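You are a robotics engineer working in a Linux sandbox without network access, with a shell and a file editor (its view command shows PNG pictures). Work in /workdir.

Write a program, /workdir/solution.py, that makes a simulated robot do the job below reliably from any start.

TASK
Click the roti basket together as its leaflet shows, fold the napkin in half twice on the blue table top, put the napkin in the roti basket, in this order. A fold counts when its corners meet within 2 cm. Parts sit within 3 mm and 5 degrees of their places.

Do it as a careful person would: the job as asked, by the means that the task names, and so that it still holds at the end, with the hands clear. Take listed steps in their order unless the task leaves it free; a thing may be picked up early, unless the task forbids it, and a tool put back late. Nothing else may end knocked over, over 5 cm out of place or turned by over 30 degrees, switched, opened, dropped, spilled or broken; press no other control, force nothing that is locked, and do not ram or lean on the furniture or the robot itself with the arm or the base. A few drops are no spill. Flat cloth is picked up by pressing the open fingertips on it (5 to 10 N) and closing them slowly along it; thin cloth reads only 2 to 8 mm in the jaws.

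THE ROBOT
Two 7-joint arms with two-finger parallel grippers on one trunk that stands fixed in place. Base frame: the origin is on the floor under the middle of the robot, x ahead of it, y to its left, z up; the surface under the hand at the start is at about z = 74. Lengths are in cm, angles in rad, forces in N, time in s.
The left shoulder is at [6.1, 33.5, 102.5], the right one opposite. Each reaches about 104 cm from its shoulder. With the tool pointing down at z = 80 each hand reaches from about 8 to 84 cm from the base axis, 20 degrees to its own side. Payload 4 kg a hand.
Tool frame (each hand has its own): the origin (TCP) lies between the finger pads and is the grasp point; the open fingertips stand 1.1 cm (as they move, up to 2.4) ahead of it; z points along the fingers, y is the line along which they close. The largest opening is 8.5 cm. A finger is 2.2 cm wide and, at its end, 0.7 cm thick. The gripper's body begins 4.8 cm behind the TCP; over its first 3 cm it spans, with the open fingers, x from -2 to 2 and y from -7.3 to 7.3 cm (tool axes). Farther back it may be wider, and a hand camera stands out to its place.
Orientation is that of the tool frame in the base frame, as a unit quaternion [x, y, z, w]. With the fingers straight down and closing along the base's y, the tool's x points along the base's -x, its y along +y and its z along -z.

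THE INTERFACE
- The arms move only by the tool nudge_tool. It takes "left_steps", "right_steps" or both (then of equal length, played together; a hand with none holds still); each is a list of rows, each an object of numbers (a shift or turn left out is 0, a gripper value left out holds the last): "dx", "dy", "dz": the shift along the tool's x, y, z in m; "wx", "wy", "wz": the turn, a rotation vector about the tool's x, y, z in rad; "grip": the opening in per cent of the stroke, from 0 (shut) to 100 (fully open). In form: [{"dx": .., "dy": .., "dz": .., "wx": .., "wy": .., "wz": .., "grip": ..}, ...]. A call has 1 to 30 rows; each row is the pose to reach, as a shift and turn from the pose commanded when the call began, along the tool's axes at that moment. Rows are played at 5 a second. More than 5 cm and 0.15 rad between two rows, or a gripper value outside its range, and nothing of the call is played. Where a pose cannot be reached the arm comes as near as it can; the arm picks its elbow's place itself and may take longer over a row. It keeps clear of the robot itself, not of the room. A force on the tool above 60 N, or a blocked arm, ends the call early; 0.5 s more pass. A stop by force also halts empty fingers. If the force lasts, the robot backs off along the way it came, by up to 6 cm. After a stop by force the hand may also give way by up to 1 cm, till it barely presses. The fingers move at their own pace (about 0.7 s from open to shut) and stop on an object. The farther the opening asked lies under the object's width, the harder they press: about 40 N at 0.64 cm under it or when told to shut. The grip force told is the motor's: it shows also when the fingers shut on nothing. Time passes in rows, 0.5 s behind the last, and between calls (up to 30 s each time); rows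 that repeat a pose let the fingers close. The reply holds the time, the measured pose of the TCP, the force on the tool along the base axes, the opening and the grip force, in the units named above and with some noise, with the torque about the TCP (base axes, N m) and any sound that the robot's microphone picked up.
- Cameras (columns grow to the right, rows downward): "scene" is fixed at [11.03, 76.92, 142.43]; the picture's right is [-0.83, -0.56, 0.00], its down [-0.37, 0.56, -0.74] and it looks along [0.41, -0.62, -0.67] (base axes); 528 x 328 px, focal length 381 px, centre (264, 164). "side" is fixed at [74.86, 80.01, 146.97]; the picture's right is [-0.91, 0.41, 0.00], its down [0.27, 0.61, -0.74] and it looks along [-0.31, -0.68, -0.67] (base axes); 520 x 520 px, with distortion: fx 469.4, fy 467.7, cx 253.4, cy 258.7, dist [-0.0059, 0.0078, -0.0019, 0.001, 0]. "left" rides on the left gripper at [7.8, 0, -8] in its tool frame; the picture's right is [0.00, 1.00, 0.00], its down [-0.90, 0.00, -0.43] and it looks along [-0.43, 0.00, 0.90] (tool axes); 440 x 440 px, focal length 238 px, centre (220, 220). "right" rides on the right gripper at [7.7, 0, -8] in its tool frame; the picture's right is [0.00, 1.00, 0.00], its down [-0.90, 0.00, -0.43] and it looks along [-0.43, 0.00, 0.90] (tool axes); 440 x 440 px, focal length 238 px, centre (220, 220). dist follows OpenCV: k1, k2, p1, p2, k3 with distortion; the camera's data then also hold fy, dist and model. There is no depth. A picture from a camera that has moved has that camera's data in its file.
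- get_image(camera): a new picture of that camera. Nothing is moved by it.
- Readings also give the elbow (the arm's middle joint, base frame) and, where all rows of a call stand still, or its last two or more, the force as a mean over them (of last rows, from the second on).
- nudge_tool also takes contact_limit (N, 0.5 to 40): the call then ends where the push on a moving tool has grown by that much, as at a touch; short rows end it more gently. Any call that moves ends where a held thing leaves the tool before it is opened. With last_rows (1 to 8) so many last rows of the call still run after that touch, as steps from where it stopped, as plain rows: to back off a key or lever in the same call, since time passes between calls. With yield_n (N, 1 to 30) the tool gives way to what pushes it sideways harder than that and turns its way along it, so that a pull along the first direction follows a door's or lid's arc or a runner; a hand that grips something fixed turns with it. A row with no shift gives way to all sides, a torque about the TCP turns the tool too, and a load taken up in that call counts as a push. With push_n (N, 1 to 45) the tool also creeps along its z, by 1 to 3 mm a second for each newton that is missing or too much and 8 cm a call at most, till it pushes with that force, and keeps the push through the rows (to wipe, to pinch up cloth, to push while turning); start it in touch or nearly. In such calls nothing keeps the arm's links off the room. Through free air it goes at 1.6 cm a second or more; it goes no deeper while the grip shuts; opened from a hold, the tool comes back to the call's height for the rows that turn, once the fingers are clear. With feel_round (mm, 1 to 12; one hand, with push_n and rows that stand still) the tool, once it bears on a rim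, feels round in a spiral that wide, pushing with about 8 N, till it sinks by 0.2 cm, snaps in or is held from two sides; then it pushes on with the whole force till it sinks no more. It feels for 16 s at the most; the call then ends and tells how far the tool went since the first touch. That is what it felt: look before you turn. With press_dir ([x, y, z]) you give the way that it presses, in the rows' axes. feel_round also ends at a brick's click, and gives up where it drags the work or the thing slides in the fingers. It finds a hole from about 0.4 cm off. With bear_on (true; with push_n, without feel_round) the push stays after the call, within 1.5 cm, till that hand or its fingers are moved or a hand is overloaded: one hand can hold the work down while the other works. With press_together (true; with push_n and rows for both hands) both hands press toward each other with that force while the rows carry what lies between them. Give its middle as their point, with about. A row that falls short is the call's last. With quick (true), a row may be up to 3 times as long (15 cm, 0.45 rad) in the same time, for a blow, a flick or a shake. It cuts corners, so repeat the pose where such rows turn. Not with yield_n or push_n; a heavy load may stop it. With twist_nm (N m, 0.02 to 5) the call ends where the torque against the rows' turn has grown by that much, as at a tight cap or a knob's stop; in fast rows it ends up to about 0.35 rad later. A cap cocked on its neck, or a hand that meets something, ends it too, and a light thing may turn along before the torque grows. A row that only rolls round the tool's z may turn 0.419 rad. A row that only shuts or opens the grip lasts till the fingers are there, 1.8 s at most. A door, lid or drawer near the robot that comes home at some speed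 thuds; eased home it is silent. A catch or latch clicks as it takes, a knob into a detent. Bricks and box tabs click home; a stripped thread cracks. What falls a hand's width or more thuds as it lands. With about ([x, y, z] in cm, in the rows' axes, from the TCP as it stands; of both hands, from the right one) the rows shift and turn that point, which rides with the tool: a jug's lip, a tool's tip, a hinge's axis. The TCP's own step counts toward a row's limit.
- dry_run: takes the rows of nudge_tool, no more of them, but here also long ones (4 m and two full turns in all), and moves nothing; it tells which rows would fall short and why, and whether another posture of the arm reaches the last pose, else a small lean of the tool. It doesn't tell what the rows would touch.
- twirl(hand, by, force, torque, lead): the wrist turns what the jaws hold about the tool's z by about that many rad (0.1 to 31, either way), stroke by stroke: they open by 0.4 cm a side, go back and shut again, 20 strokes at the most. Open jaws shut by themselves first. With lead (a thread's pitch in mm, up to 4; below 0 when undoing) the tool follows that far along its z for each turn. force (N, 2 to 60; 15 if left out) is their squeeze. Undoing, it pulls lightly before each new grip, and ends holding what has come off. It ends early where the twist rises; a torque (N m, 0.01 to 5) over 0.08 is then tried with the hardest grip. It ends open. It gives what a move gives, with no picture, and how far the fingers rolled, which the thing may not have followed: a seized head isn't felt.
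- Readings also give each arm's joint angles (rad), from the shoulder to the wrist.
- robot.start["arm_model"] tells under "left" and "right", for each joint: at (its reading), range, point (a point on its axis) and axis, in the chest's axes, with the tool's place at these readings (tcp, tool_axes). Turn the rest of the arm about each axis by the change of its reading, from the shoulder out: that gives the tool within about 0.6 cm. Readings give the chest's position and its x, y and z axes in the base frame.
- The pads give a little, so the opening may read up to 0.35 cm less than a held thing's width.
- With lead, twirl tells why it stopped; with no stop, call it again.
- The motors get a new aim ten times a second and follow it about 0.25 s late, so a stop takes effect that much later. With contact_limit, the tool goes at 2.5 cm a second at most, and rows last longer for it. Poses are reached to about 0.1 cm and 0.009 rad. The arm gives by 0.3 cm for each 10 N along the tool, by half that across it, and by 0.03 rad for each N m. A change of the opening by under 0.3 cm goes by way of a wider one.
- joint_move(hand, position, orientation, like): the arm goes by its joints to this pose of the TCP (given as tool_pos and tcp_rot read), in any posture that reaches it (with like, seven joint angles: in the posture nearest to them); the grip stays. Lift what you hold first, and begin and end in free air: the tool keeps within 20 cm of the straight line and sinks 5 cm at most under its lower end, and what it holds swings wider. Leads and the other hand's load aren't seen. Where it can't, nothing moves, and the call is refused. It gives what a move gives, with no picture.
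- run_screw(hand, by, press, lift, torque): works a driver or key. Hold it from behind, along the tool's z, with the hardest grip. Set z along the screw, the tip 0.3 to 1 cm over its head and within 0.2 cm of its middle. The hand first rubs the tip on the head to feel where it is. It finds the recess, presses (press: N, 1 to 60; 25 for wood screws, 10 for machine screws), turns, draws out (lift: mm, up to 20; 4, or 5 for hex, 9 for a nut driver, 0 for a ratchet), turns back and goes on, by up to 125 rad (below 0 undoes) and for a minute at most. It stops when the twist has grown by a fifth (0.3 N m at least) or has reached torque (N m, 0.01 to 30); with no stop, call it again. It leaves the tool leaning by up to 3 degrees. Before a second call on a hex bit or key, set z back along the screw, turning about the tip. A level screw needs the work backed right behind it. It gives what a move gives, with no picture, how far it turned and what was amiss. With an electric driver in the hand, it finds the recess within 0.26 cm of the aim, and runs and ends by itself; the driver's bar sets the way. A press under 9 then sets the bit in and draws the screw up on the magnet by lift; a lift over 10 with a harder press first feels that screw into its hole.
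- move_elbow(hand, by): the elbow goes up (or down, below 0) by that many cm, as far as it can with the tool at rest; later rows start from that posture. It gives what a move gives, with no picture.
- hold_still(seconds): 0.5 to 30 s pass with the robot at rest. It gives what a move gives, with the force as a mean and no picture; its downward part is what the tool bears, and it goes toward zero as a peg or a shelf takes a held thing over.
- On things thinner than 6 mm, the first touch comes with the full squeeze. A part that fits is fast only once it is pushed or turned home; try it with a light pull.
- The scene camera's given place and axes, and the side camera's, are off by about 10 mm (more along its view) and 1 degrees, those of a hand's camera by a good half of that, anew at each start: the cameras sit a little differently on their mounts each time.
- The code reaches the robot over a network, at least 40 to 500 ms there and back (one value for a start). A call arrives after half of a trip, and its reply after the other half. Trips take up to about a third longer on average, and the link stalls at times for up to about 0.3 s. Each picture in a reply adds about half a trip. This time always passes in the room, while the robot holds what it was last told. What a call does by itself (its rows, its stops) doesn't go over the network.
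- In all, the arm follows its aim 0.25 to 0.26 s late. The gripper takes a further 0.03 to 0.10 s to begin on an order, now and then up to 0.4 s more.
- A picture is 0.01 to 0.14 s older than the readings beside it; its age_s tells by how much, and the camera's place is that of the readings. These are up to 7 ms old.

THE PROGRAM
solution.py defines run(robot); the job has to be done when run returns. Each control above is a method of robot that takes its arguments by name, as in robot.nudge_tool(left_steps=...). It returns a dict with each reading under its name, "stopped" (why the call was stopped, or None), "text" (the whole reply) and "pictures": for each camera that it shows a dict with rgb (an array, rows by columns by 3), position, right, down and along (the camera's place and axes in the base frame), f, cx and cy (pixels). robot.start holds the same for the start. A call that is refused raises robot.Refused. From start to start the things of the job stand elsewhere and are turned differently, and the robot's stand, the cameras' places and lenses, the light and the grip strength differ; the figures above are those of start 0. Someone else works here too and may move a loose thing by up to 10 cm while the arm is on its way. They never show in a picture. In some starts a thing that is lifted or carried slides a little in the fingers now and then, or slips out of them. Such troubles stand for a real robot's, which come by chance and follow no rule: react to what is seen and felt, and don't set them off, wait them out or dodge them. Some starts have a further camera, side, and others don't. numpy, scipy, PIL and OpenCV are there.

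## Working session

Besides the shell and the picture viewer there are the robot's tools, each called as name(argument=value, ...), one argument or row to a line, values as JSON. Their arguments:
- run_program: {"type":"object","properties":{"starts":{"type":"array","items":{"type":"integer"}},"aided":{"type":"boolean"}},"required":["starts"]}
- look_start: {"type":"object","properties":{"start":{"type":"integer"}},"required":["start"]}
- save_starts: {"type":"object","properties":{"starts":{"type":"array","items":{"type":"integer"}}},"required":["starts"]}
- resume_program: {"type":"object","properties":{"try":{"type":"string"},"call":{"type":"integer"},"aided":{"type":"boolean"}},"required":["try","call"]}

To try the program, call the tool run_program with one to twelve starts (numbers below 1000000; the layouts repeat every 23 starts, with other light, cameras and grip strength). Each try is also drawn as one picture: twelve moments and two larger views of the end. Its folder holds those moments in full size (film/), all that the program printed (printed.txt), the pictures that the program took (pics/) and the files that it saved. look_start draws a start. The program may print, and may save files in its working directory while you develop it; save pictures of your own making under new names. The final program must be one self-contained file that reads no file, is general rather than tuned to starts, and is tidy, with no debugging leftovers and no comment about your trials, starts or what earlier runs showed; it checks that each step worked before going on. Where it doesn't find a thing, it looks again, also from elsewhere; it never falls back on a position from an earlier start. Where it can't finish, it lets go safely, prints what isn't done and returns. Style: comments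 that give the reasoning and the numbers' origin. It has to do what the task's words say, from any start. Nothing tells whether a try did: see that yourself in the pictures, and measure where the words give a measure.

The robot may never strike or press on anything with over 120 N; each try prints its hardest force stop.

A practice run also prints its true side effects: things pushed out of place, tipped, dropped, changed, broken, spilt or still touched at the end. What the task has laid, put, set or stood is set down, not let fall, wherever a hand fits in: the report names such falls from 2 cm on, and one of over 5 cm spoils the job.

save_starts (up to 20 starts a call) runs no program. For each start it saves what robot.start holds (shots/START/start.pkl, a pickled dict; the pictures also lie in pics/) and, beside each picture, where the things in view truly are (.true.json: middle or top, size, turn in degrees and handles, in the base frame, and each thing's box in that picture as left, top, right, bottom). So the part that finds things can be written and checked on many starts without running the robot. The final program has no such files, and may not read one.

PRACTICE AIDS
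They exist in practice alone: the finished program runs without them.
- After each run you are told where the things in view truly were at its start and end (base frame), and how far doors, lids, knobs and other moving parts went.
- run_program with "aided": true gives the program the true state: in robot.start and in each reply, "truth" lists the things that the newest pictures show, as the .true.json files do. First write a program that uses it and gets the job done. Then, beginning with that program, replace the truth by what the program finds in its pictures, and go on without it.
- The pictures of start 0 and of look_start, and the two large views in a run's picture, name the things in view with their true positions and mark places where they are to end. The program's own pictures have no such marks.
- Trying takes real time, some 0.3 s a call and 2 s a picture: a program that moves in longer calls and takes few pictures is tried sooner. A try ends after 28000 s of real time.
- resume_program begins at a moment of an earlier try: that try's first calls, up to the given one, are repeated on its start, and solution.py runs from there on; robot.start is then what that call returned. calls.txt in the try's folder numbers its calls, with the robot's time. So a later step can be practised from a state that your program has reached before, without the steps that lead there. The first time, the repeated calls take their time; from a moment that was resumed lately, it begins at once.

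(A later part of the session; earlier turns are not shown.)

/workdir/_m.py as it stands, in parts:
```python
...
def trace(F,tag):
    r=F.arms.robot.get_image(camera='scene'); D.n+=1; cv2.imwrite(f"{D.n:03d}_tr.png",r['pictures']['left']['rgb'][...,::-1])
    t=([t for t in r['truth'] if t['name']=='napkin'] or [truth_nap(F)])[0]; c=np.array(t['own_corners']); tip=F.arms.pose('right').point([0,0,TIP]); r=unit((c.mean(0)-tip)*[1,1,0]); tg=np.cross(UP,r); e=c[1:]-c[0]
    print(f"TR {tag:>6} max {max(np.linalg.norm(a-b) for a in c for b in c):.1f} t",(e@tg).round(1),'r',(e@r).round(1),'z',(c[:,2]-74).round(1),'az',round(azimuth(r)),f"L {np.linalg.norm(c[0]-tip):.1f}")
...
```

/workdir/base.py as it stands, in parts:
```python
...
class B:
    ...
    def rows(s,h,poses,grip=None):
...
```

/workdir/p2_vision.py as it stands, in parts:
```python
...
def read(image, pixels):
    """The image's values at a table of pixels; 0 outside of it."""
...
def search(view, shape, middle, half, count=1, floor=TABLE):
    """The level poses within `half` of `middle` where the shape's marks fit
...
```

```bash
cd /workdir; sed -i "s/r\['pictures'\]\['left'\]/r['pictures']['scene']/" tr.py; cat > t65.py <<'EOF'
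import glob,re,sys,numpy as np
np.set_printoptions(precision=1,suppress=True,linewidth=220,sign=' ',floatmode='fixed')
for f in sorted(glob.glob(f'runs/{sys.argv[1]}_start*/log.txt')):
    L=open(f).read().splitlines(); P=lambda l:np.array(eval(re.search(r'\[\[.*?\]\]',l).group()))[:,:2]
    k=[i for i,l in enumerate(L) if l.startswith('NAP fold1')][0]; print('#',f[14:17],end=' '); A0=None; rows=[]
    for l in L[k+1:]:
        if l.startswith('NAP'): c=P(l); A0=c[0] if A0 is None else A0
        if l.startswith('EDGE'): rows.append(f"{l.split()[1]} e {l.split()[2]:>5} dA{c[0]-A0} B{c[1]-c[0]} C{c[2]-c[0]}")
        if l.startswith('NAP fold2'): print(*rows[-2:],f"|| B{c[1]-c[0]} C{c[2]-c[0]} D{c[3]-c[0]}",sep=' | '); break
EOF
python t65.py 054; ./F 054 614 624 622 623 576 | cut -c1-100 | grep -v felt; grep -h FINAL runs/054_start*/log.txt | awk '{gsub(/[][]/,""); m=($3>0?$3:-$3); n=($4>0?$4:-$4); if(n>m)m=n; if(m>0.17||$5>0.1||$7>2)print}'
```

```text
# 553 177.5 e  0.11 dA[-0.1  0.0] B[ 0.7 -1.2] C[ 0.3 -0.4] | 178.5 e   0.3 dA[-0.1  0.0] B[ 0.5 -0.9] C[ 0.0 -0.1] | || B[ 0.3 -0.7] C[ 0.1 -0.2] D[-0.7 -0.3]
# 568 176.5 e  0.05 dA[ 0.0  0.0] B[ 1.1 -1.7] C[ 0.3 -0.6] | 177.5 e  0.15 dA[ 0.0  0.0] B[ 0.9 -1.4] C[ 0.0 -0.3] | || B[ 0.5 -0.9] C[ 0.1 -0.3] D[-0.7 -0.3]
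# 576 175.5 e  0.14 dA[ 0.0  0.0] B[ 1.1 -1.6] C[ 0.7 -0.6] | 176.5 e  0.23 dA[ 0.0  0.0] B[ 0.8 -1.3] C[ 0.4 -0.3] | || B[ 0.8 -1.0] C[ 0.5 -0.3] D[-0.7 -0.3]
# 591 174.5 e  0.19 dA[ 0.0  0.0] B[ 0.9 -1.5] C[ 0.5 -0.5] | || B[ 1.0 -1.2] C[ 0.6 -0.4] D[-0.9 -0.1]
# 599 175.5 e  0.15 dA[ 0.0  0.1] B[ 1.0 -1.5] C[ 0.5 -0.5] | 176.5 e  0.28 dA[ 0.0  0.1] B[ 0.7 -1.3] C[ 0.2 -0.3] | || B[ 0.7 -1.0] C[ 0.4 -0.2] D[-0.6 -0.4]
# 614 174.5 e  0.75 dA[ 0.0  0.1] B[ 1.1 -1.3] C[ 0.2  0.2] | || B[ 0.8 -0.8] C[ 0.3  0.2] D[-0.5 -0.3]
# 620 176.5 e  0.07 dA[ 0.0  0.0] B[ 1.0 -1.4] C[ 0.6 -0.6] | 177.5 e  0.27 dA[-0.1  0.0] B[ 0.8 -1.0] C[ 0.3 -0.2] | || B[ 0.6 -0.8] C[ 0.3 -0.2] D[-0.8 -0.1]
# 621 176.5 e  0.14 dA[ 0.0  0.0] B[ 0.8 -1.4] C[ 0.4 -0.5] | 177.5 e  0.32 dA[ 0.0  0.0] B[ 0.5 -1.1] C[ 0.1 -0.2] | || B[ 0.5 -0.9] C[ 0.1 -0.2] D[-0.7 -0.3]
# 622 177.5 e  0.02 dA[-0.1  0.0] B[ 0.5 -1.5] C[-0.3 -0.4] | 178.5 e  0.16 dA[-0.1  0.0] B[ 0.3 -1.2] C[-0.5 -0.2] | || B[-0.1 -0.8] C[-0.5 -0.2] D[-1.0 -0.2]
# 623 176.5 e  0.09 dA[ 0.0  0.0] B[ 1.0 -1.4] C[ 0.4 -0.4] | 177.5 e  0.23 dA[ 0.0  0.0] B[ 0.7 -1.1] C[ 0.1 -0.2] | || B[ 0.5 -0.8] C[ 0.2 -0.2] D[-0.6 -0.3]
# 624 176.5 e  0.12 dA[ 0.0  0.0] B[ 0.7 -1.4] C[ 0.3 -0.5] | 177.5 e  0.19 dA[ 0.0  0.0] B[ 0.4 -1.2] C[ 0.0 -0.3] | || B[ 0.3 -1.0] C[ 0.0 -0.3] D[-0.8 -0.2]
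# 625 175.5 e  0.17 dA[-0.1  0.0] B[ 1.5 -2.2] C[ 0.0 -0.3] | 176.5 e  0.41 dA[-0.1  0.0] B[ 1.1 -1.7] C[-0.4  0.1] | || B[ 0.3 -0.9] C[-0.4  0.0] D[-0.7 -0.3]
# 614
it slipped out of the fingers
 028 fallen3 grid at [51. 41.] [(0.9, [51.1, 41.0, 74.5], 135, 2)] [([56.0, -29.9, 75.2], -90.0, 0),
it slipped out of the fingers
 034 fallen3 grid at [51. 37.] [(0.88, [50.9, 36.7, 74.5], 145, 1)] [([56.0, -29.9, 75.2], -90.0, 0)
it slipped out of the fingers
 043 fallen3 grid at [50. 14.] [(0.79, [50.1, 14.1, 74.6], 1, 1)] [([56.0, -29.9, 75.2], -90.0, 0), 
FAIL 'left'
# 624
it slipped out of the fingers
 032 fallen3 grid at [49. 19.] [(0.86, [49.0, 18.8, 74.6], 88, 1)] [([61.9, -36.4, 75.2], 74.0, 0), 
it slipped out of the fingers
 062 fallen3 handle at [73. 25.] [(0.85, [72.6, 24.8, 74.7], -142, 9)] [([73.0, 43.7, 77.2], -90.0, 
== lying left t 409 cost 0.55 at [72.6 24.8 74.7] -142 cam 38 lean 15 direct False
== lying left t 437 cost 0.31 at [48. -1.9 74.8] 90 cam 90 lean 0 direct True
FAIL 'left'
# 622
a grid is not where it was
 031 fallen3 grid at [44. 16.] [(0.83, [43.5, 16.4, 74.5], 0, 1)] [([56.0, -50.8, 75.2], -86.0, 0), 
FAIL 'left'
# 623
a trim is not where it was
 036 fallen3 trim at [ 38. -31.] [(0.99, [38.2, -30.0, 75.3], 84, 2)] [([38.1, -30.0, 74.6], -97.0, 
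FAIL 'left'
# 576
it slipped out of the fingers
 032 fallen3 grid at [50. 4.] [(0.84, [50.2, 3.5, 74.7], 1, 1)] [([56.1, -50.8, 75.2], -86.0, 0), ([
FAIL 'left'
FINAL grid -0.24  0.11  0.   0 0
FINAL grid -0.19  0.12  0.   1 0
FINAL grid  0.17 -0.19  0.   0 0
FINAL grid -0.23 -0.03  0.   0 0
```

```bash
cd /workdir; python - <<'EOF'
import cv2,numpy as np,glob
rows=[]
for s in (591,614,622):
    f=sorted(glob.glob(f'runs/054_start{s}/*left_edge*.png')); rows.append(np.vstack([cv2.imread(f[0])[:300],cv2.imread(f[-1])[:300]]))
cv2.imwrite('v.png',np.hstack(rows))
EOF
```

```text
(no output)
```

View /workdir/v.png

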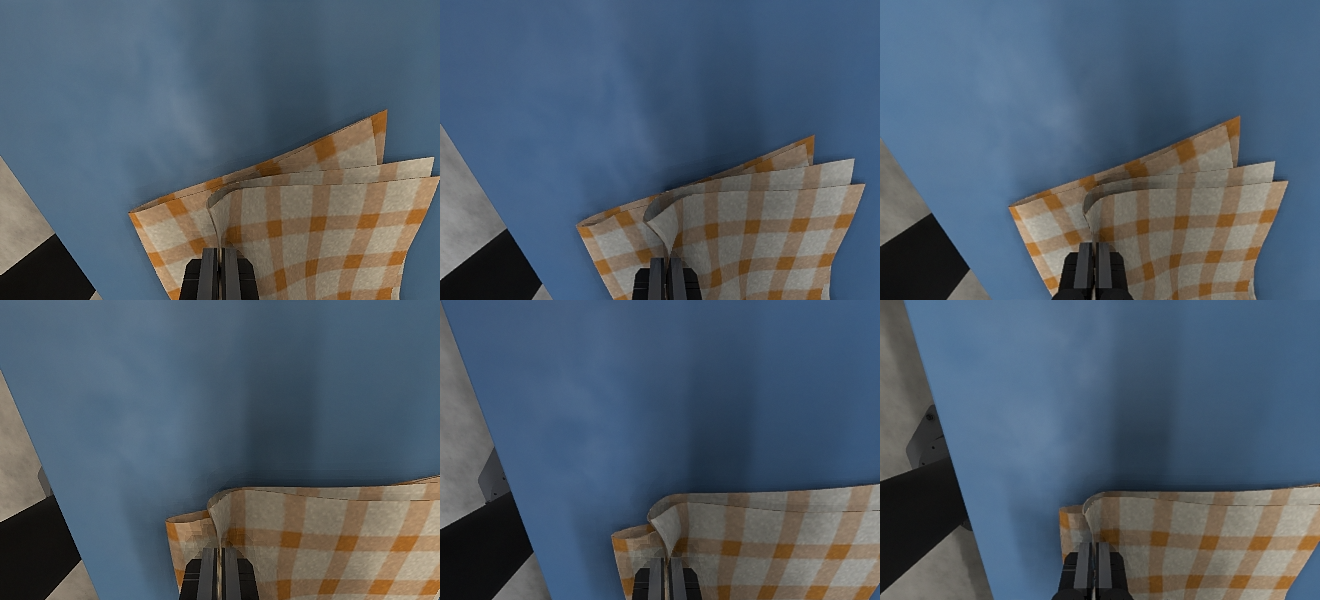

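```bash
cd /workdir && ls && cat build.sh && wc -l p?_*.py && cat p5_cloth.py
```

```text
F
L
S
S2
_m.py
a.png
a1.py
a2.py
bak1
bak2
bak3
base.py
build.sh
c1.py
c10.py
c11.py
c12.py
c13.py
c14.py
c15.py
c16.py
c17.py
c2.py
c3.py
c4.py
c5.py
c6.py
c7.py
c8.py
c9.py
cal.py
caltest.py
cbase.py
cl.py
crop.py
dev.py
dev2.py
e1.py
e2.py
ed.py
l1.py
l10.py
l2.py
l3.py
l4.py
l5.py
l6.py
l7.py
l8.py
l9.py
lab.py
last.sh
lg.py
m1.py
m_a.txt
m_b.txt
mm.py
mock.py
mocka.py
mockb.py
mont.py
nl.py
o1.txt
o2.txt
old
p1_motion.py
p2_old.py.txt
p2_vision.py
p3_scene.py
p4_basket.py
p5_cloth.py
p5_old.txt
p6_main.py
pics
pin.py
q22.txt
q7.txt
r8.py
r9.py
runs
shots
solution.py
start0
t1.py
t2.py
t20.py
t21.py
t22.py
t23.py
t24.py
t25.py
t26.py
t3.py
t30.py
t4.py
t40.py
t41.py
t42.py
t43.py
t5.py
t50.py
t51.py
t52.py
t53.py
t54.py
t55.py
t56.py
t57.py
t58.py
t59.py
t6.py
t60.py
t61.py
t62.py
t63.py
t64.py
t65.py
tab.py
tmp.png
tmp_grid.png
tmp_handle.png
tmp_trim.png
tr.py
trm.py
v
v.png
vt.py
vu.py
#!/bin/sh
# build.sh [dev main]: without arguments the final program
cd /workdir
if [ -n "$1" ]; then cat p1_*.py p2_*.py p3_*.py p4_*.py $(ls p5_*.py 2>/dev/null) p6_*.py dev2.py $1 > solution.py
else cat p[1-6]_*.py | grep -v '#DEV' > solution.py; fi
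python -c "compile(open('solution.py').read(),'s','exec')" && wc -l solution.py
   313 p1_motion.py
   500 p2_vision.py
   288 p3_scene.py
   584 p4_basket.py
   303 p5_cloth.py
    47 p6_main.py
  2035 total


# --------------------------------------------------------------------- cloth

# The napkin is folded square to the robot: first toward it, then to its left.
NEAR, LEFT = heading(180), heading(90)
DIAGONAL = unit(LEFT - NEAR)    # from the folded napkin's closed corner inward
SCOOP_LEAN = 10
INSET = 3.7     # how far inside the edges the hands pinch; nearer, the edge curls
BITE = 4.1      # cloth between the fingertips; under 3.8 cm it may not buckle


def polyline(knots, steps):
    """Points along straight lines through the knots, the first left out, with
    no number changing by more than its step."""
    knots = np.array(knots, float)
    return np.vstack([np.linspace(a, b, 2 + int(max(abs(b - a) / steps)))[1:]
                      for a, b in zip(knots, knots[1:])])


def cloth_points(view, middle, half, z):
    """The piece of cloth in the square about `middle`, as points on level z."""
    points = lattice(at_height(middle, z), half, 0.1)
    seen = view.sample(view.colour["tan"] + view.colour["pale"], points) > 0.5
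    seen = cv2.morphologyEx(seen.astype(np.uint8), cv2.MORPH_OPEN, np.ones((3, 3)))
    # A plain pale thing next to the cloth has no orange checks near it.
    checks = (view.sample(view.colour["tan"], points) > 0.5).astype(np.uint8)
    near_checks = cv2.dilate(cv2.erode(checks, np.ones((3, 3))), np.ones((41, 41)))
    points = points[largest_patch(seen & near_checks > 0)]
    if len(points) < 8000:
        raise Mishap("the napkin is not where it was")
    return points


def outermost(points, way):
    return points[np.argmax(points @ way)]


def chord(points, through, way):
    """Where the line through a point along `way` enters and leaves the cloth."""
    offsets = points - through
    strip = offsets[abs(offsets @ np.cross(way, UP)) < 1] @ way
    return through + np.outer(np.percentile(strip, (0.3, 99.7)), way)


def both_ends(middle, yaw, reaches):
    """The hands on a line with this heading, their cameras outward."""
    return {hand: tips_at(middle + reach * heading(yaw + side), down(yaw + side))
            for hand, side, reach in zip(HANDS, (0, 180), reaches)}


class Folding:
    """Folds the napkin and puts it in the basket. Limp cloth slips off when it
    is held by its edges, so it is always held by a crease."""

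    def __init__(self, scene):
        self.scene, self.arms = scene, scene.arms

    def together(self, hands, rows, **options):
        self.arms.nudge(**{hand + "_steps": rows for hand in hands}, **options)

    def press(self, tools, width, force):
        """Sets the open fingertips on the cloth."""
        for height, step in ((5, ROW_SHIFT), (0.8, 1.5)):
            goals = {hand: tool.shifted(height * UP) for hand, tool in tools.items()}
            if not self.arms.move_both(goals, step, grip=width):
                self.arms.fail(" or the ".join(tools))
        self.together(tools, [{}] * 8, push_n=force)

    def pinch(self, tools, width, force, drift=(0, 0, 0), ease=0.0):
        """Presses on the cloth and closes the fingers slowly along it. The tool
        shifts by `drift`, in its axes, for each cm that they close. From the
        opening `ease` on they stop pressing."""
        arms, here = self.arms, flat(0, 0, 0, 0)

        def closing(start, end):
            widths = np.r_[start, np.linspace(start, end, 2 + int((start - end) / 0.38)), end]
            # The fingers follow their orders about one row late.
            return [arms.row(here, here.shifted((start - was) * np.array(drift)), now)
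                    for was, now in zip(widths, widths[1:])]

        self.press(tools, width, force)
        self.together(tools, closing(width, ease), push_n=force)
        if ease:
            self.together(tools, [arms.row(here, here.backed(0.35), None)])
            self.together(tools, closing(ease, 0))
        # Shut by an order of its own, as cloth that shifts can end the rows early.
        self.together(tools, [{"grip": 0.0}, {}])
        self.check_hold(tools)

    def check_hold(self, hands):
        """A crease reads 0.15 cm or more in the fingers."""
        if any(self.arms.opening(hand) < 0.1 for hand in hands):
            raise Mishap("the fingers have no hold of the napkin")

    def carry(self, paths):
        if not self.arms.play(paths):
            self.arms.fail(" or the ".join(paths))
        self.check_hold(paths)

    def retried(self, take):
        """A pinch that comes up empty leaves the cloth lying, so it is tried
        again after a new look."""
        arms = self.arms
        for _ in range(3):
            try:
                return take()
            except Mishap as mishap:
                print(f"{mishap}; looking again")
                low = [hand for hand in HANDS if arms.pose(hand).p[2] < TABLE + 5]
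                if low:
                    arms.grip(low, BITE)
                    arms.move_both({hand: arms.pose(hand).shifted(6 * UP) for hand in low}, 1.5)
        raise Trouble("the napkin could not be picked up")

    def find_flat(self):
        """A view of the flat napkin, and its pose."""
        scene = self.scene
        middle = scene.loose[NAPKIN][0].p
        view = scene.look_down("right", middle, 36)
        scene.loose[NAPKIN] = [search(view, NAPKIN, middle, 11)[0][1]]
        return view, scene.loose[NAPKIN][0]

    def slide_nearer(self, square):
        """Draws the flat napkin 5 cm toward the robot under the fingertips."""
        arms, near_half = self.arms, square.p + 9 * NEAR
        for hand in HANDS[::-1]:
            arms.travel(hand, both_ends(near_half + 9 * UP, 90, (9, 9))[hand], BITE)
        self.press(both_ends(near_half, 90, (9, 9)), BITE, 4)
        arms.move_both({hand: arms.pose(hand).shifted(5 * NEAR) for hand in HANDS}, 0.5, push_n=4)
        arms.move_both({hand: arms.pose(hand).shifted(6 * UP) for hand in HANDS}, 1.5)
        self.scene.loose[NAPKIN] = [square.shifted(5 * NEAR)]

    def middle_line(self):
        """The flat napkin's middle, and the places for the left and the right
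        hand. Its edges are not straight, so these are measured from the edges
        next to them."""
        scene = self.scene
        view, square = self.find_flat()
        # An edge that rides up on the leaflet is seen in the wrong place.
        others = [shape for shape in scene.loose if shape is not LEAFLET]
        if scene.clearance(square.point(NAPKIN.box), others) < 0.8:
            self.slide_nearer(square)
            view, square = self.find_flat()
        points = cloth_points(view, square.p, 18, square.p[2])
        yaw = wrap(square.yaw, 90)
        corners = [outermost(points, heading(yaw + way)) for way in (45, 135, 225, 315)]
        sides = np.linalg.norm(corners - np.roll(corners, 1, 0), axis=1)
        if abs(sides - 2 * NAPKIN.half[0]).max() > 2.5:
            raise Trouble("the napkin does not lie flat")
        middle, across = np.mean(corners, 0), heading(yaw + 90)
        ends = chord(points, middle, -across) - np.outer((INSET, -INSET), across)
        return middle, *(chord(points, end, heading(yaw)).mean(0) for end in ends)

    def take_middle(self):
        """Pinches both ends of the middle line. Returns its middle, its heading
        and how far the hands are from the middle."""
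        middle, left, right = self.middle_line()
        across = unit(left - right)
        reaches = np.array([(left - middle) @ across, (middle - right) @ across])
        middle, yaw = right + reaches[1] * across, azimuth(across)
        for hand in HANDS[::-1]:
            self.arms.travel(hand, both_ends(middle + 9 * UP, yaw, reaches)[hand], BITE)
        # Once the ridge stands, pressing fingers would only crumple it.
        self.pinch(both_ends(middle, yaw, reaches), BITE, 7, ease=2.3)
        return middle, yaw, reaches

    def fold_once(self, crease):
        """Both hands lift the middle line till the halves hang side by side,
        then draw them down flat, with the crease's middle at `crease`. The
        right hand keeps its hold; returns how far from the middle that is."""
        arms = self.arms
        middle, yaw, reaches = self.retried(self.take_middle)
        # Half the napkin hangs 13 cm from the fingers; 21 cm lays it out straight.
        hanging = at_height(crease - 21 * NEAR, middle[2] + 17)
        risen = at_height(middle + 0.77 * (hanging - middle), hanging[2])

        def draw(knots, steps):
            poses = [both_ends(knot[:3], knot[3], reaches + knot[4]) for knot in polyline(knots, steps)]
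            self.carry({hand: [pose[hand] for pose in poses] for hand in HANDS})

        # The hands spread by 0.1 cm each, which keeps the crease taut with 2 to 4 N.
        draw([(*middle, yaw, -0.1), (*risen, 90, 0.1), (*hanging, 90, 0.1)], (1.2, 1.2, 1.2, 3, 1))
        # A hem that still swings would be tucked under as it meets the table.
        arms.robot.hold_still(seconds=4)
        draw([(*hanging, 90, 0.1), (*crease[:2], middle[2] + 0.6, 90, 0.1)], 0.85)
        tool = arms.pose("left")
        arms.play({"left": [tool] * 3}, grip=2.1)
        arms.go("left", tool.shifted(3 * NEAR + 2.5 * UP), step=0.7)
        arms.go("left", tool.shifted(3 * NEAR + 10 * UP), step=2)
        self.scene.park("left")
        return reaches[1]

    def fold_again(self, crease, half):
        """The right hand takes its end of the crease in a half circle to the
        other end, round the far side. The half that it leads rolls over in a
        cone, so both layers stay held."""
        arms, hand = self.arms, "right"

        def on_circle(angle, z):
            # The crease rises from the table by about 1.6 cm with no more length.
            radius = np.sqrt(half ** 2 - max(0, z - 1.6) ** 2)
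            return tips_at(crease + radius * heading(angle - 90) + z * UP, down(angle - 90))

        def left_edge():
            """How far the cloth reaches to the left, near its free corners."""
            points = crease + spread(np.arange(7.5, 9.6, 0.1), np.arange(12, 17.5, 0.05), 0.15)
            view = self.scene.look(hand)
            return 12 + 5.5 * (1 - view.sample(view.colour["blue"], points).mean())

        knots = [(0, 0.7), (15, 4), (45, 6), (135, 6), (163, 4)]
        self.carry({hand: [on_circle(*knot) for knot in polyline(knots, (6, 1.5))]})
        lower = left_edge()
        # The inner layer runs ahead of the hand, by 1 to 2 cm. So the hand
        # goes on only till that layer shows beyond the edge of the lower half.
        for angle in np.arange(174.5, 179.6, 1):
            end = on_circle(angle, 1.6)
            self.carry({hand: arms.route(hand, [end], 1.2)})
            print("EDGE", angle, round(left_edge() - lower, 2), round(lower, 2))  #DEV
            if left_edge() > lower + 0.15:
                break

        def beside(near, z):
            return end.shifted(near * NEAR + (z - 1.6) * UP)

        arms.play({hand: [end] * 2}, grip=1.5)
        arms.go(hand, beside(0.5, 3), beside(1, 6), step=0.8)
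        # The pinched ridge stands up and holds the top layer back. Shut fingers
        # press it over and draw it a little toward the robot.
        arms.go(hand, beside(-1, 5), grip=0)
        arms.go(hand, beside(-0.5, 2.5), beside(1.3, 1.0), step=0.6)
        arms.nudge(right_steps=[{}] * 8, push_n=3)
        arms.move(hand, arms.pose(hand).shifted(1.2 * NEAR), step=0.21, push_n=2)
        arms.go(hand, arms.pose(hand).shifted(6 * UP), step=1.5)

    def find_folded(self):
        middle = self.scene.loose[NAPKIN][0].p
        return cloth_points(self.scene.look_down("right", middle, 28), middle, 14, TABLE + 0.4)

    def fold(self, crease):
        self.fold_again(crease, self.fold_once(crease))
        self.scene.loose[NAPKIN] = [flat(*(crease + 7 * (LEFT - NEAR))[:2], 0)]
        sides = cv2.minAreaRect(self.find_folded()[:, :2].astype(np.float32))[1]
        print("SIDES", sides)  #DEV
        # With its corners on each other it measures 16 cm each way.
        if abs(np.array(sides) - 16).max() > 2.5:
            raise Trouble("the napkin's corners do not meet")

    def scoop(self):
        """Takes all layers by the closed corner. One finger pins them, while the
        other one, which is lower, comes in along the table from 1 cm outside."""
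        inward, lean = DIAGONAL, SCOOP_LEAN
        corner = outermost(self.find_folded(), -inward)
        axes = down(azimuth(inward) - 90, lean, azimuth(inward))
        sine, cosine = np.sin(np.radians(lean)), np.cos(np.radians(lean))
        width, across = (BITE + 1) / cosine, cosine * inward + sine * UP
        tips = at_height(corner - inward, TABLE + 0.7 * sine) + width / 2 * across
        drift = (0, (cosine ** 2 - 0.5) * (across @ axes[:, 1]), 0.1)
        tool = Pose(tips, axes).backed(tip_ahead(width))
        self.arms.travel("right", tool.shifted(7 * UP), width)
        self.pinch({"right": tool.shifted(0.4 * UP)}, width, 6, drift)

    def put_in(self):
        """Draws the napkin by its closed corner over the rim. The layers would
        fan out if it hung free or went round a bend, so it trails straight
        behind the hand. It comes in askew to fit in the basket, with the side
        of the first crease ahead, on which the rim can't catch a layer."""
        arms, scene, hand = self.arms, self.scene, "right"
        scene.locate(scene.hide_seated(scene.look_down(hand, scene.basket.p, 30)), BASKET, scene.basket)
        self.retried(self.scoop)
        start = at_height(arms.pose(hand).point([0, 0, TIP]), TABLE)
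        first, last = azimuth(DIAGONAL), 58 + wrap(scene.basket.yaw, 180)

        def tool(point, z, trail=last, lean=0):
            return tips_at(point + z * UP, down(trail - 90, lean, trail))

        def before(cm):
            return at_height(scene.basket.p, TABLE) + cm * heading(last) + 0.5 * heading(last + 90)

        # 11 cm up, the cloth clears the trim and its end still drags.
        self.carry({hand: arms.route(hand, [
            tool(start - DIAGONAL, 2.5, first, SCOOP_LEAN),
            tool((start + before(18)) / 2, 8, (first + 2 * last) / 3, SCOOP_LEAN / 2),
            tool(before(18), 11)], 1.2)})
        end = tool(before(-7.2), 3.7)
        for goals in ([tool(before(4), 11)], [tool(before(-3.7), 6.3), end]):
            self.carry({hand: arms.route(hand, goals, 1.1)})
        arms.play({hand: [end] * 2}, grip=2.5)
        arms.go(hand, end.backed(3), tool(before(-3), 16), step=1)
        self.check_inside()

    def check_inside(self):
        """The napkin's orange checks, some 50 cm2, have to show inside the rim
        and nowhere round it."""
        scene = self.scene
        view = scene.look_down("right", scene.basket.p, 30)
        points = lattice(at_height(scene.basket.p, TABLE + 2), 20, 0.2)
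        checks = (view.sample(view.colour["tan"], points) > 0.5).astype(np.uint8)
        area = 0.04 * cv2.morphologyEx(checks, cv2.MORPH_OPEN, np.ones((3, 3)))
        off = abs(scene.basket.local(points)[..., :2]).max(-1)
        print("INSIDE", area[off < 10].sum(), area[(12 < off) & (off < 18)].sum())  #DEV
        if area[off < 10].sum() < 20 or area[(12 < off) & (off < 18)].sum() > 3:
            raise Trouble("the napkin does not lie inside the basket")
```

```bash
cd /workdir && cat lab.py tr.py l7.py && cat p6_main.py && cat S2 && cat m1.py dev2.py
```

```text
LAY=[0,2,4,5,7,8,11,12,14,15,16,19]
def truth_nap(s):
    r=s.arms.robot.get_image(camera='scene'); t=[t for t in r['truth'] if t['name']=='napkin']
    if not t: r=s.arms.robot.get_image(camera='right'); t=[t for t in r['truth'] if t['name']=='napkin']
    D.pic=r; return t[0]
def state(s,tag,pic=False):
    t=truth_nap(s); c=np.array(t['own_corners']); K=np.array(t['corners']); r=unit((c.mean(0)-K.mean(0))*[1,1,0]); tg=np.cross(UP,r); e=(c[1:]-c[0])
    if pic: D.n+=1; cv2.imwrite(f"{D.n:03d}_{tag}.png",list(D.pic['pictures'].values())[0]['rgb'][...,::-1])
    d=max(np.linalg.norm(a-b) for a in c for b in c)
    print(f"ST {tag:6s} max {d:.1f} t",(e@tg).round(1),'r',(e@r).round(1),'z',(c[:,2]-74).round(1),'top',t.get('top_z'),'op',s.arms.opening('right'),'dir',round(azimuth(r)),'mid',K.mean(0)[:2].round(1)); return c,K
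def lab_fold(robot):
    start_log(); scene=Scene(Arms(robot)); F=Folding(scene); a=scene.arms
    for hand,y in zip(HANDS,(28,-28)): a.unwind(hand,Pose([40,y,112],down(0,25)))
    scene.near_edge,scene.right_end=table_bounds([scene.look(h) for h in HANDS]); scene.survey({NAPKIN:1}); scene.calibrate('right')
    m=scene.loose[NAPKIN][0].p; crease=np.array([max(m[0]-14,scene.near_edge+6),max(m[1],-4),74.])
    F.fold(crease); return scene,F,a,crease
def resume(robot):
    import glob,fcntl
    start_log()
    with open(f'/workdir/q{D.start}.txt','r+') as f:
        fcntl.flock(f,fcntl.LOCK_EX); L=f.read().splitlines(); f.seek(0); f.truncate(); f.write(''.join(l+'\n' for l in L[1:]))
    V=eval(L[0]); print('VAR',V)
    recs=[pickle.load(open(f,'rb')) for f in sorted(glob.glob(f"/workdir/runs/{V['run']:03d}_start{D.start}/*.pkl"))]
    st=pickle.load(open(f'/workdir/shots/{D.start%23}/start.pkl','rb')); r=robot.nudge_tool(right_steps=[{}])
    class R: pass
    p=R(); p.start=st; a=Arms(p); a.robot=robot; a.reply=r; a.aim={h:a.pose(h) for h in HANDS}
    d=[x for x in recs if x['last']['t']>=r['t']-2][0]; s=Scene(a); SH={x.name:x for x in s.loose}; s.near_edge,s.right_end=d['bounds']
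    for n,v in d['loose'].items(): s.loose[SH[n]]=[Pose(*x) for x in v]
    s.seated=[(SH[n],Pose(*x)) for n,x in d['seated']]
    for x in recs: s.mount[x['cam']]=Pose(*x['mount'])
    return s,Folding(s),a,V
def trace(F,tag):
    r=F.arms.robot.get_image(camera='scene'); D.n+=1; cv2.imwrite(f"{D.n:03d}_tr.png",r['pictures']['scene']['rgb'][...,::-1])
    t=([t for t in r['truth'] if t['name']=='napkin'] or [truth_nap(F)])[0]; c=np.array(t['own_corners']); tip=F.arms.pose('right').point([0,0,TIP]); r=unit((c.mean(0)-tip)*[1,1,0]); tg=np.cross(UP,r); e=c[1:]-c[0]
    print(f"TR {tag:>6} max {max(np.linalg.norm(a-b) for a in c for b in c):.1f} t",(e@tg).round(1),'r',(e@r).round(1),'z',(c[:,2]-74).round(1),'az',round(azimuth(r)),f"L {np.linalg.norm(c[0]-tip):.1f}")
def transfer(F,V):
    scene,arms,hand,g=F.scene,F.arms,'right',V.get; print('VAR',V); state(F,'flat')
    scene.locate(scene.hide_seated(scene.look_down(hand,scene.basket.p,30)),BASKET,scene.basket)
    F.retried(F.scoop)
    start=at_height(arms.pose(hand).point([0,0,TIP]),TABLE); first,last=45,90+g('skew',-32)+wrap(scene.basket.yaw,180); end=g('end',-7.2)
    S=[end,end+3.5,0,4,8,12,18]
    prof=lambda key,default:(lambda s:float(np.interp(s,S,np.broadcast_to(g(key,default),7))))
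    z,lat,lean,roll,tw=prof('z',[3.7,6.3,8.6,11,11,11,11]),prof('lat',0.5),prof('lean',0),prof('roll',0),prof('tw',0)
    tool=lambda p,z,trail=last,lean=0,roll=0:tips_at(p+z*UP,turn(heading(trail),roll)@down(trail-90,lean,trail))
    before=lambda s:at_height(scene.basket.p,TABLE)+s*heading(last)+lat(s)*heading(last+90)
    at=lambda s:tool(before(s),z(s),last+tw(s),lean(s),roll(s))
    arms.go(hand,tool(start-DIAGONAL,2.5,first,10),tool((start+before(18))/2,min(8,z(18)-1.5),(first+2*last)/3,5+lean(18)/2,roll(18)/2),at(18),step=1.2)
    trace(F,'18')
    for ss in g('stops',((14,),(12,10),(8,),(6,),(4,),(2,),(0,),(-2,end+3.5),(end,))):
        arms.go(hand,*map(at,ss),step=g('step',0.7)); trace(F,f'{ss[-1]:.0f}')
    P=arms.pose(hand); arms.play({hand:[P]*2},grip=2.5); arms.go(hand,P.backed(3),tool(before(-3),16),step=1)
    state(F,'end'); F.check_inside()
def pipeline(robot,last):
    start_log(); scene=Scene(Arms(robot)); A,F=Assembly(scene),Folding(scene)
    for st in (scene.first_look,lambda:A.install(GRIDS),lambda:A.install(TRIMS),lambda:A.move_basket(places(scene)[1]),lambda:A.install(HANDLES),lambda:(F.fold(places(scene)[0]),last(F))):
        try: st()
        except Exception as e:
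            traceback.print_exc(file=sys.stdout); print('FAIL',e)
            try: withdraw(scene)
            except Exception: traceback.print_exc(file=sys.stdout)
    withdraw(scene); final(scene); print('DONE',scene.arms.reply['t'])
def final(scene):
    T={}
    for cam in('scene','left','right'):
        r=scene.arms.robot.get_image(camera=cam)
        for t in r.get('truth') or []:
            if 'centre' in t: T[t['name'],tuple(t['centre'])]=t
    B=[t for t in T.values() if t['name']=='roti basket']
    for part in(GRIDS,TRIMS,HANDLES):
        for t in T.values():
            if B and t['name']==NAME[part.shape.name]:
                e=min(((tpose(B[0])@seat).inverse()@tpose(t) for seat in part.seats),key=lambda e:np.linalg.norm(e.p)); print('FINAL',part.shape.name,e.p,round(wrap(e.yaw,180)),t['tilt'])
VARS=[dict(n='E',lean=[-15,-25,-35,-35,-35,-35,-35]),
      dict(n='G',lean=[-15,-30,-50,-50,-50,-50,-50]),
      dict(n='H',lean=[-15,-25,-35,-35,-35,-35,-35],z=[3.7,6.3,8,9,9,9,9])]
STARTS=[1+23*k for k in (24,25,26)]+[16+23*k for k in (24,25,26)]+list(range(620,626))
def run(robot):
    start_log(); pipeline(robot,lambda F:transfer(F,VARS[STARTS.index(D.start)%len(VARS)]))


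# ----------------------------------------------------------------------- job

BASKET_YAW = 40


def places(scene):
    """Where the middle of the napkin's first crease is to lie: near the table's
    edge and clear of the holder. And the basket's place: beside the flat
    napkin, in line with the way that the folded one is drawn."""
    napkin = scene.loose[NAPKIN][0]
    x = max(39, scene.near_edge + 6.5)
    y = min(8 - 0.8 * (x - 39), scene.loose[HOLDER][0].p[1] - 19)
    basket_y = min(y - 34, napkin.point(NAPKIN.box)[:, 1].min() - 16)
    return np.array([x, y, TABLE]), flat(x + 0.34 * (y - basket_y), basket_y, BASKET_YAW)


def withdraw(scene):
    """Sets down whatever the hands hold, and takes them clear."""
    arms = scene.arms
    for hand in HANDS:
        try:
            arms.put_down(hand)
            if scene.right_end is not None:
                scene.park(hand)
        except (Trouble, arms.robot.Refused) as trouble:
            print(trouble)


def run(robot):
    scene = Scene(Arms(robot))
    assembly, folding = Assembly(scene), Folding(scene)
    steps = [("finding the things", scene.first_look),
             ("the grids", lambda: assembly.install(GRIDS)),
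             ("the trims", lambda: assembly.install(TRIMS)),
             ("setting the basket ready", lambda: assembly.move_basket(places(scene)[1])),
             ("the handles", lambda: assembly.install(HANDLES)),
             ("folding the napkin", lambda: folding.fold(places(scene)[0])),
             ("putting the napkin in the basket", folding.put_in)]
    try:
        while steps:
            steps[0][1]()
            steps.pop(0)
    except (Trouble, robot.Refused) as trouble:
        print(f"Stopped, as {trouble}. Not done: {', '.join(name for name, _ in steps)}.")
    withdraw(scene)
#!/bin/sh
r=$1; shift; [ -z "$1" ] && set -- $(ls -d runs/${r}_start* | sed 's/.*start//' | sort -n)
for s in "$@"; do f=runs/${r}_start$s/log.txt; echo "# $s L$((s%23)) $(grep -h '^VAR' $f | cut -c11-13) $(grep -h '^NAP pinch' $f | head -1 | sed 's/.*top/top/; s/\(d \[[ 0-9.]\{11\}\).*op/\1] op/') $(grep -h '^EDGE' $f | awk '{printf "%s:%s ",$2,$3}') $(grep -h '^SIDES\|^INSIDE' $f | sed 's/\(\.[0-9]\)[0-9]*/\1/g' | tr '\n' ' ')"
grep -h '^FAIL' $f | cut -c1-150; grep -h '^ST' $f | sed 's/ z \[.*//; s/  */ /g; s/ST //' | tr '\n' '|'; grep -h '^TR' $f | sed 's/ r \[.*//; s/max [0-9.]* t//; s/[][]//g' | awk '{printf " %s:%s",$2,$4}'; echo; done
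def final(scene):
    T={}
    for cam in('scene','left','right'):
        r=scene.arms.robot.get_image(camera=cam)
        for t in r.get('truth') or []:
            if 'centre' in t: T[t['name'],tuple(t['centre'])]=t
    B=[t for t in T.values() if t['name']=='roti basket']
    for part in(GRIDS,TRIMS,HANDLES):
        for t in T.values():
            if B and t['name']==NAME[part.shape.name]:
                e=min(((tpose(B[0])@seat).inverse()@tpose(t) for seat in part.seats),key=lambda e:np.linalg.norm(e.p)); print('FINAL',part.shape.name,e.p,round(wrap(e.yaw,180)),t['tilt'])
def run(robot):
    start_log(); scene=Scene(Arms(robot)); A,F=Assembly(scene),Folding(scene)
    for st in (scene.first_look,lambda:A.install(GRIDS),lambda:A.install(TRIMS),lambda:A.move_basket(places(scene)[1]),lambda:A.install(HANDLES),lambda:(F.fold(places(scene)[0]),F.put_in())):
        try: st()
        except Exception as e:
            traceback.print_exc(file=sys.stdout); print('FAIL',e)
            try: withdraw(scene)
            except Exception: traceback.print_exc(file=sys.stdout)
    withdraw(scene); nap(F,'end'); final(scene); print('DONE',scene.arms.reply['t'])


# ---- dev hooks
import os,sys,pickle,traceback,time
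np.set_printoptions(precision=2,suppress=True,linewidth=200)
class D: n=0; fits=[]; truth=[]; rec=None; out=sys.stdout; all={}
NAME={'basket':'roti basket','grid':'steam grid','trim':'rim trim','handle':'basket handle'}
def tpose(t):
    n=t['name']; x,y,z=t['centre']
    dy,dz={'steam grid':(90,-0.05),'rim trim':(0,0.65),'basket handle':(90,2.05),'roti basket':(0,-2.25)}[n]
    return flat(x,y,t['yaw']+dy,z+dz)
def terr(shape,P):
    T=[t for t in D.truth if t['name']==NAME.get(shape.name) and 'centre' in t]
    if not T: return 'no truth'
    t=min(T,key=lambda t:np.linalg.norm(tpose(t).p-P.p)); e=tpose(t).inverse()@P
    return f"err {e.p} {wrap(e.yaw,180):.1f} tilt {np.degrees(np.arccos(min(1,P.R[2,2]))):.1f}/{t['tilt']}"
def nums(P): return np.r_[P.p,np.degrees(Rotation.from_matrix(P.R).as_rotvec())]
def pp(P): return None if P is None else (P.p,P.R)
def save(**k):
    D.rec.update(k); pickle.dump(D.rec,open(D.rec['file'],'wb'))
def hook(cls,name):
    def deco(f):
        old=getattr(cls,name); setattr(cls,name,lambda s,*a,**k:f(old,s,*a,**k))
    return deco
@hook(Scene,'look')
def _(old,s,hand,tag=None):
    time.sleep(0.3); r=s.arms.robot.get_image(camera=hand); p=r['pictures'][hand]; D.n+=1; D.truth=r.get('truth') or []
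    f=sys._getframe(2); f=f.f_back if f.f_code.co_name.startswith('<') else f
    tag=f"{D.n:03d}_{tag or f.f_code.co_name}_{hand[0]}"; cv2.imwrite(tag+'.png',p['rgb'][...,::-1])
    D.rec=dict(file=tag+'.pkl',cam=hand,pic=p,truth=D.truth,mount=pp(s.mount[hand]),last={k:v for k,v in s.arms.reply.items() if k not in('pictures','truth')},
        loose={sh.name:[pp(x) for x in v] for sh,v in s.loose.items() if sh is not LYING},seated=[(sh.name,pp(x)) for sh,x in s.seated],bounds=(s.near_edge,s.right_end)); save()
    for t in D.truth:
        if 'centre' in t and 'tilt' in t and t['name'].startswith(('roti basket l',)): D.all['leaf']=t
    return View(p,s.mount[hand],s.arms.pose(hand),s.arms.opening(hand))
@hook(Arms,'nudge')
def _(old,s,**k):
    old(s,**k); r=s.reply; notes=[l[:140] for l in r['text'].split('\n') if 'reach' in l or 'heard' in l]
    if r['stopped'] or notes:
        h=[h for h in HANDS if h+'_steps' in k][0]
        print('    !',h[0],r['t'],np.array(r[h+'_tool_pos']),'F',r[h+'_wrist_force'],(r['stopped'] or '').replace('the force on the tool changed','')[:90],notes)
_fit=fit
def fit(view,shape,pose,freedom,axes=None,reaches=(8,4,2)):
    P,sup=_fit(view,shape,pose,freedom,axes,reaches); who=sys._getframe(1).f_code.co_name
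    if who in('pick','confirm'):
        print(f"   {D.n:03d} {who} {shape.name} sup {sup:.2f} moved {np.linalg.norm(P.p-pose.p):.2f}",terr(shape,P)); save(**{'fit_'+shape.name:(pp(pose),pp(P),sup)})
    D.fits.append((P,sup))
    if who=='measure_held': D.sups.append(round(float(sup),2))
    return P,sup
@hook(Scene,'refine')
def _(old,s,view,shape,expected,*sighted):
    D.fits=[]; start=(*sighted,None)[0]
    try: return old(s,view,shape,expected,*sighted)
    finally:
        P,sup=max(D.fits,key=lambda f:f[1]); print(f"   {D.n:03d} refine {shape.name} sup {sup:.2f}/{D.fits[0][1]:.2f} moved {np.linalg.norm(P.p-expected.p):.2f}",terr(shape,P)); save(**{'fit_'+shape.name:(pp(start or expected),pp(P),sup)})
@hook(Scene,'sightings')
def _(old,s,view,shape,middle,half,*a):
    f=old(s,view,shape,middle,half,*a)
    if half>12: print(f"   {D.n:03d} sight {shape.name}",[(round(float(a),2),p.p[:2].round(1).tolist(),round(float(p.yaw))) for a,p in f])
    return f
@hook(Scene,'calibrate')
def _(old,s,hand): old(s,hand); print('mount',hand,nums(s.mount[hand]),s.arms.reply['t'])
@hook(Assembly,'choose')
def _(old,s,part,seats):
    pose,p=old(s,part,seats); z=(pose@p.take).R[:,2]
    print(f"== {part.shape.name:6s} {p.hand:5s} t {s.arms.reply['t']:.0f} cost {p.cost:5.2f} at {pose.p[:2].round(1)} {pose.yaw:4.0f} lean x{np.degrees(np.arcsin(z[0])):3.0f} y{np.degrees(np.arcsin(z[1])):3.0f} cam {(pose@p.take).yaw:4.0f}->{(p.goal@p.hold).yaw:4.0f} to {p.goal.p.round(1)} {p.goal.yaw:4.0f} {'' if p.seat else 'STOP'}"); return pose,p
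@hook(Assembly,'choose_lying')
def _(old,s):
    pose,p=old(s); print(f"== lying {p.hand} t {s.arms.reply['t']:.0f} cost {p.cost:.2f} at {pose.p.round(1)} {pose.yaw:.0f} cam {(pose@p.take).yaw:.0f} lean {np.degrees(np.arccos(min(1,-p.take.R[2,2]))):.0f} direct {hands_over(p)}"); return pose,p
_settle=settle
def settle(*a):
    r=_settle(*a); D.settled[id(r[1])]=r[0]; return r
D.settled={}
@hook(Scene,'fallen_in')
def _(old,s,views,shape,middle,half,*a):
    R=old(s,views,shape,middle,half,*a); T=[t for t in D.truth if t['name']==NAME[shape.name] and 'centre' in t]
    print(f"   {D.n:03d} fallen{len(views)} {shape.name} at {middle[:2].round()}",[(round(float(D.settled[id(p)]),2),p.p.round(1).tolist(),round(p.yaw),round(np.degrees(np.arccos(min(1,p.R[2,2]))))) for p in R[:3]],'' if len(views)==1 and R else [(t['centre'],t.get('yaw'),t.get('tilt')) for t in T]); return R
@hook(Assembly,'feel_for')
def _(old,s,part,pose,plan):
    try: return old(s,part,pose,plan)
    finally: print('   felt',(pose@plan.take).local(s.arms.pose(plan.hand).p)); s.scene.look(plan.hand,'felt')
@hook(Assembly,'pick')
def _(old,s,part,pose,plan):
    try: return old(s,part,pose,plan)
    finally: print('   grip',s.arms.opening(plan.hand),s.arms.reply[plan.hand+'_grasp_force'])
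@hook(Assembly,'measure_held')
def _(old,s,view,part,guesses,margin):
    D.sups=[]; h=old(s,view,part,guesses,margin)
    print(f"   {D.n:03d} held",D.sups,'change',nums(guesses[-1].inverse()@h),terr(part.shape,view.camera@h)); save(held=(part.shape.name,pp(guesses[-1]),pp(h))); return h
def seat_err(s,hand,part,tool):
    s.scene.look(hand,'in'); B=[t for t in D.truth if t['name']=='roti basket' and 'centre' in t]; T=[t for t in D.truth if t['name']==NAME[part.shape.name]]
    if B and T:
        t=min(T,key=lambda t:np.linalg.norm(tpose(t).p-tool.p)); e=min(((tpose(B[0])@seat).inverse()@tpose(t) for seat in part.seats),key=lambda e:np.linalg.norm(e.p)); return f"true {e.p} {wrap(e.yaw,180):.0f} tilt {t['tilt']}"
    return ''
@hook(Assembly,'seat')
def _(old,s,hand,part,tool,over,out,attempt):
    a=s.arms; ok=(globals().get('SEAT') or (lambda o,*x:o(*x)))(old,s,hand,part,tool,over,out,attempt); F=a.reply[hand+'_wrist_force']
    print(f"RES {part.shape.name} #{attempt} {'OK' if ok else 'NO'} short {a.pose(hand).p[2]-tool.p[2]:.2f} F {F}",seat_err(s,hand,part,tool)); return ok
def nap(s,tag,cam='scene'):
    r=s.arms.robot.get_image(camera=cam); D.n+=1; cv2.imwrite(f"{D.n:03d}_{tag}.png",r['pictures'][cam]['rgb'][...,::-1])
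    t=[t for t in r.get('truth') or [] if t['name']=='napkin']
    if t:
        c=np.array(t[0]['own_corners']); print('NAP',tag,s.arms.reply['t'],c.tolist(),'top',t[0].get('top_z'),'d',np.array([np.linalg.norm(c[i]-c[j]) for i,j in((0,3),(1,2),(0,1),(2,3),(0,2),(1,3))]),'op',[s.arms.opening(h) for h in HANDS]); return c
@hook(Folding,'middle_line')
def _(old,s):
    m,l,r=old(s); c=np.array([t for t in D.truth if t['name']=='napkin'][0]['own_corners']) if D.truth else None
    print('== napkin',m,l,r,'' if c is None else f"err {m-c.mean(0)} {l-(c[0]+c[3])/2} {r-(c[1]+c[2])/2}"); return m,l,r
@hook(Folding,'pinch')
def _(old,s,tools,*a,**k):
    try: old(s,tools,*a,**k)
    finally: nap(s,'pinch')
@hook(Folding,'fold_once')
def _(old,s,*a): r=old(s,*a); nap(s,'fold1'); return r
@hook(Folding,'fold_again')
def _(old,s,*a): old(s,*a); nap(s,'fold2')
@hook(Folding,'carry')
def _(old,s,paths):
    try: old(s,paths)
    finally: nap(s,'carry')
def start_log():
    sys.stdout=open('log.txt','w',buffering=1); D.start=int(os.getcwd().split('start')[-1].split('_')[0])
```

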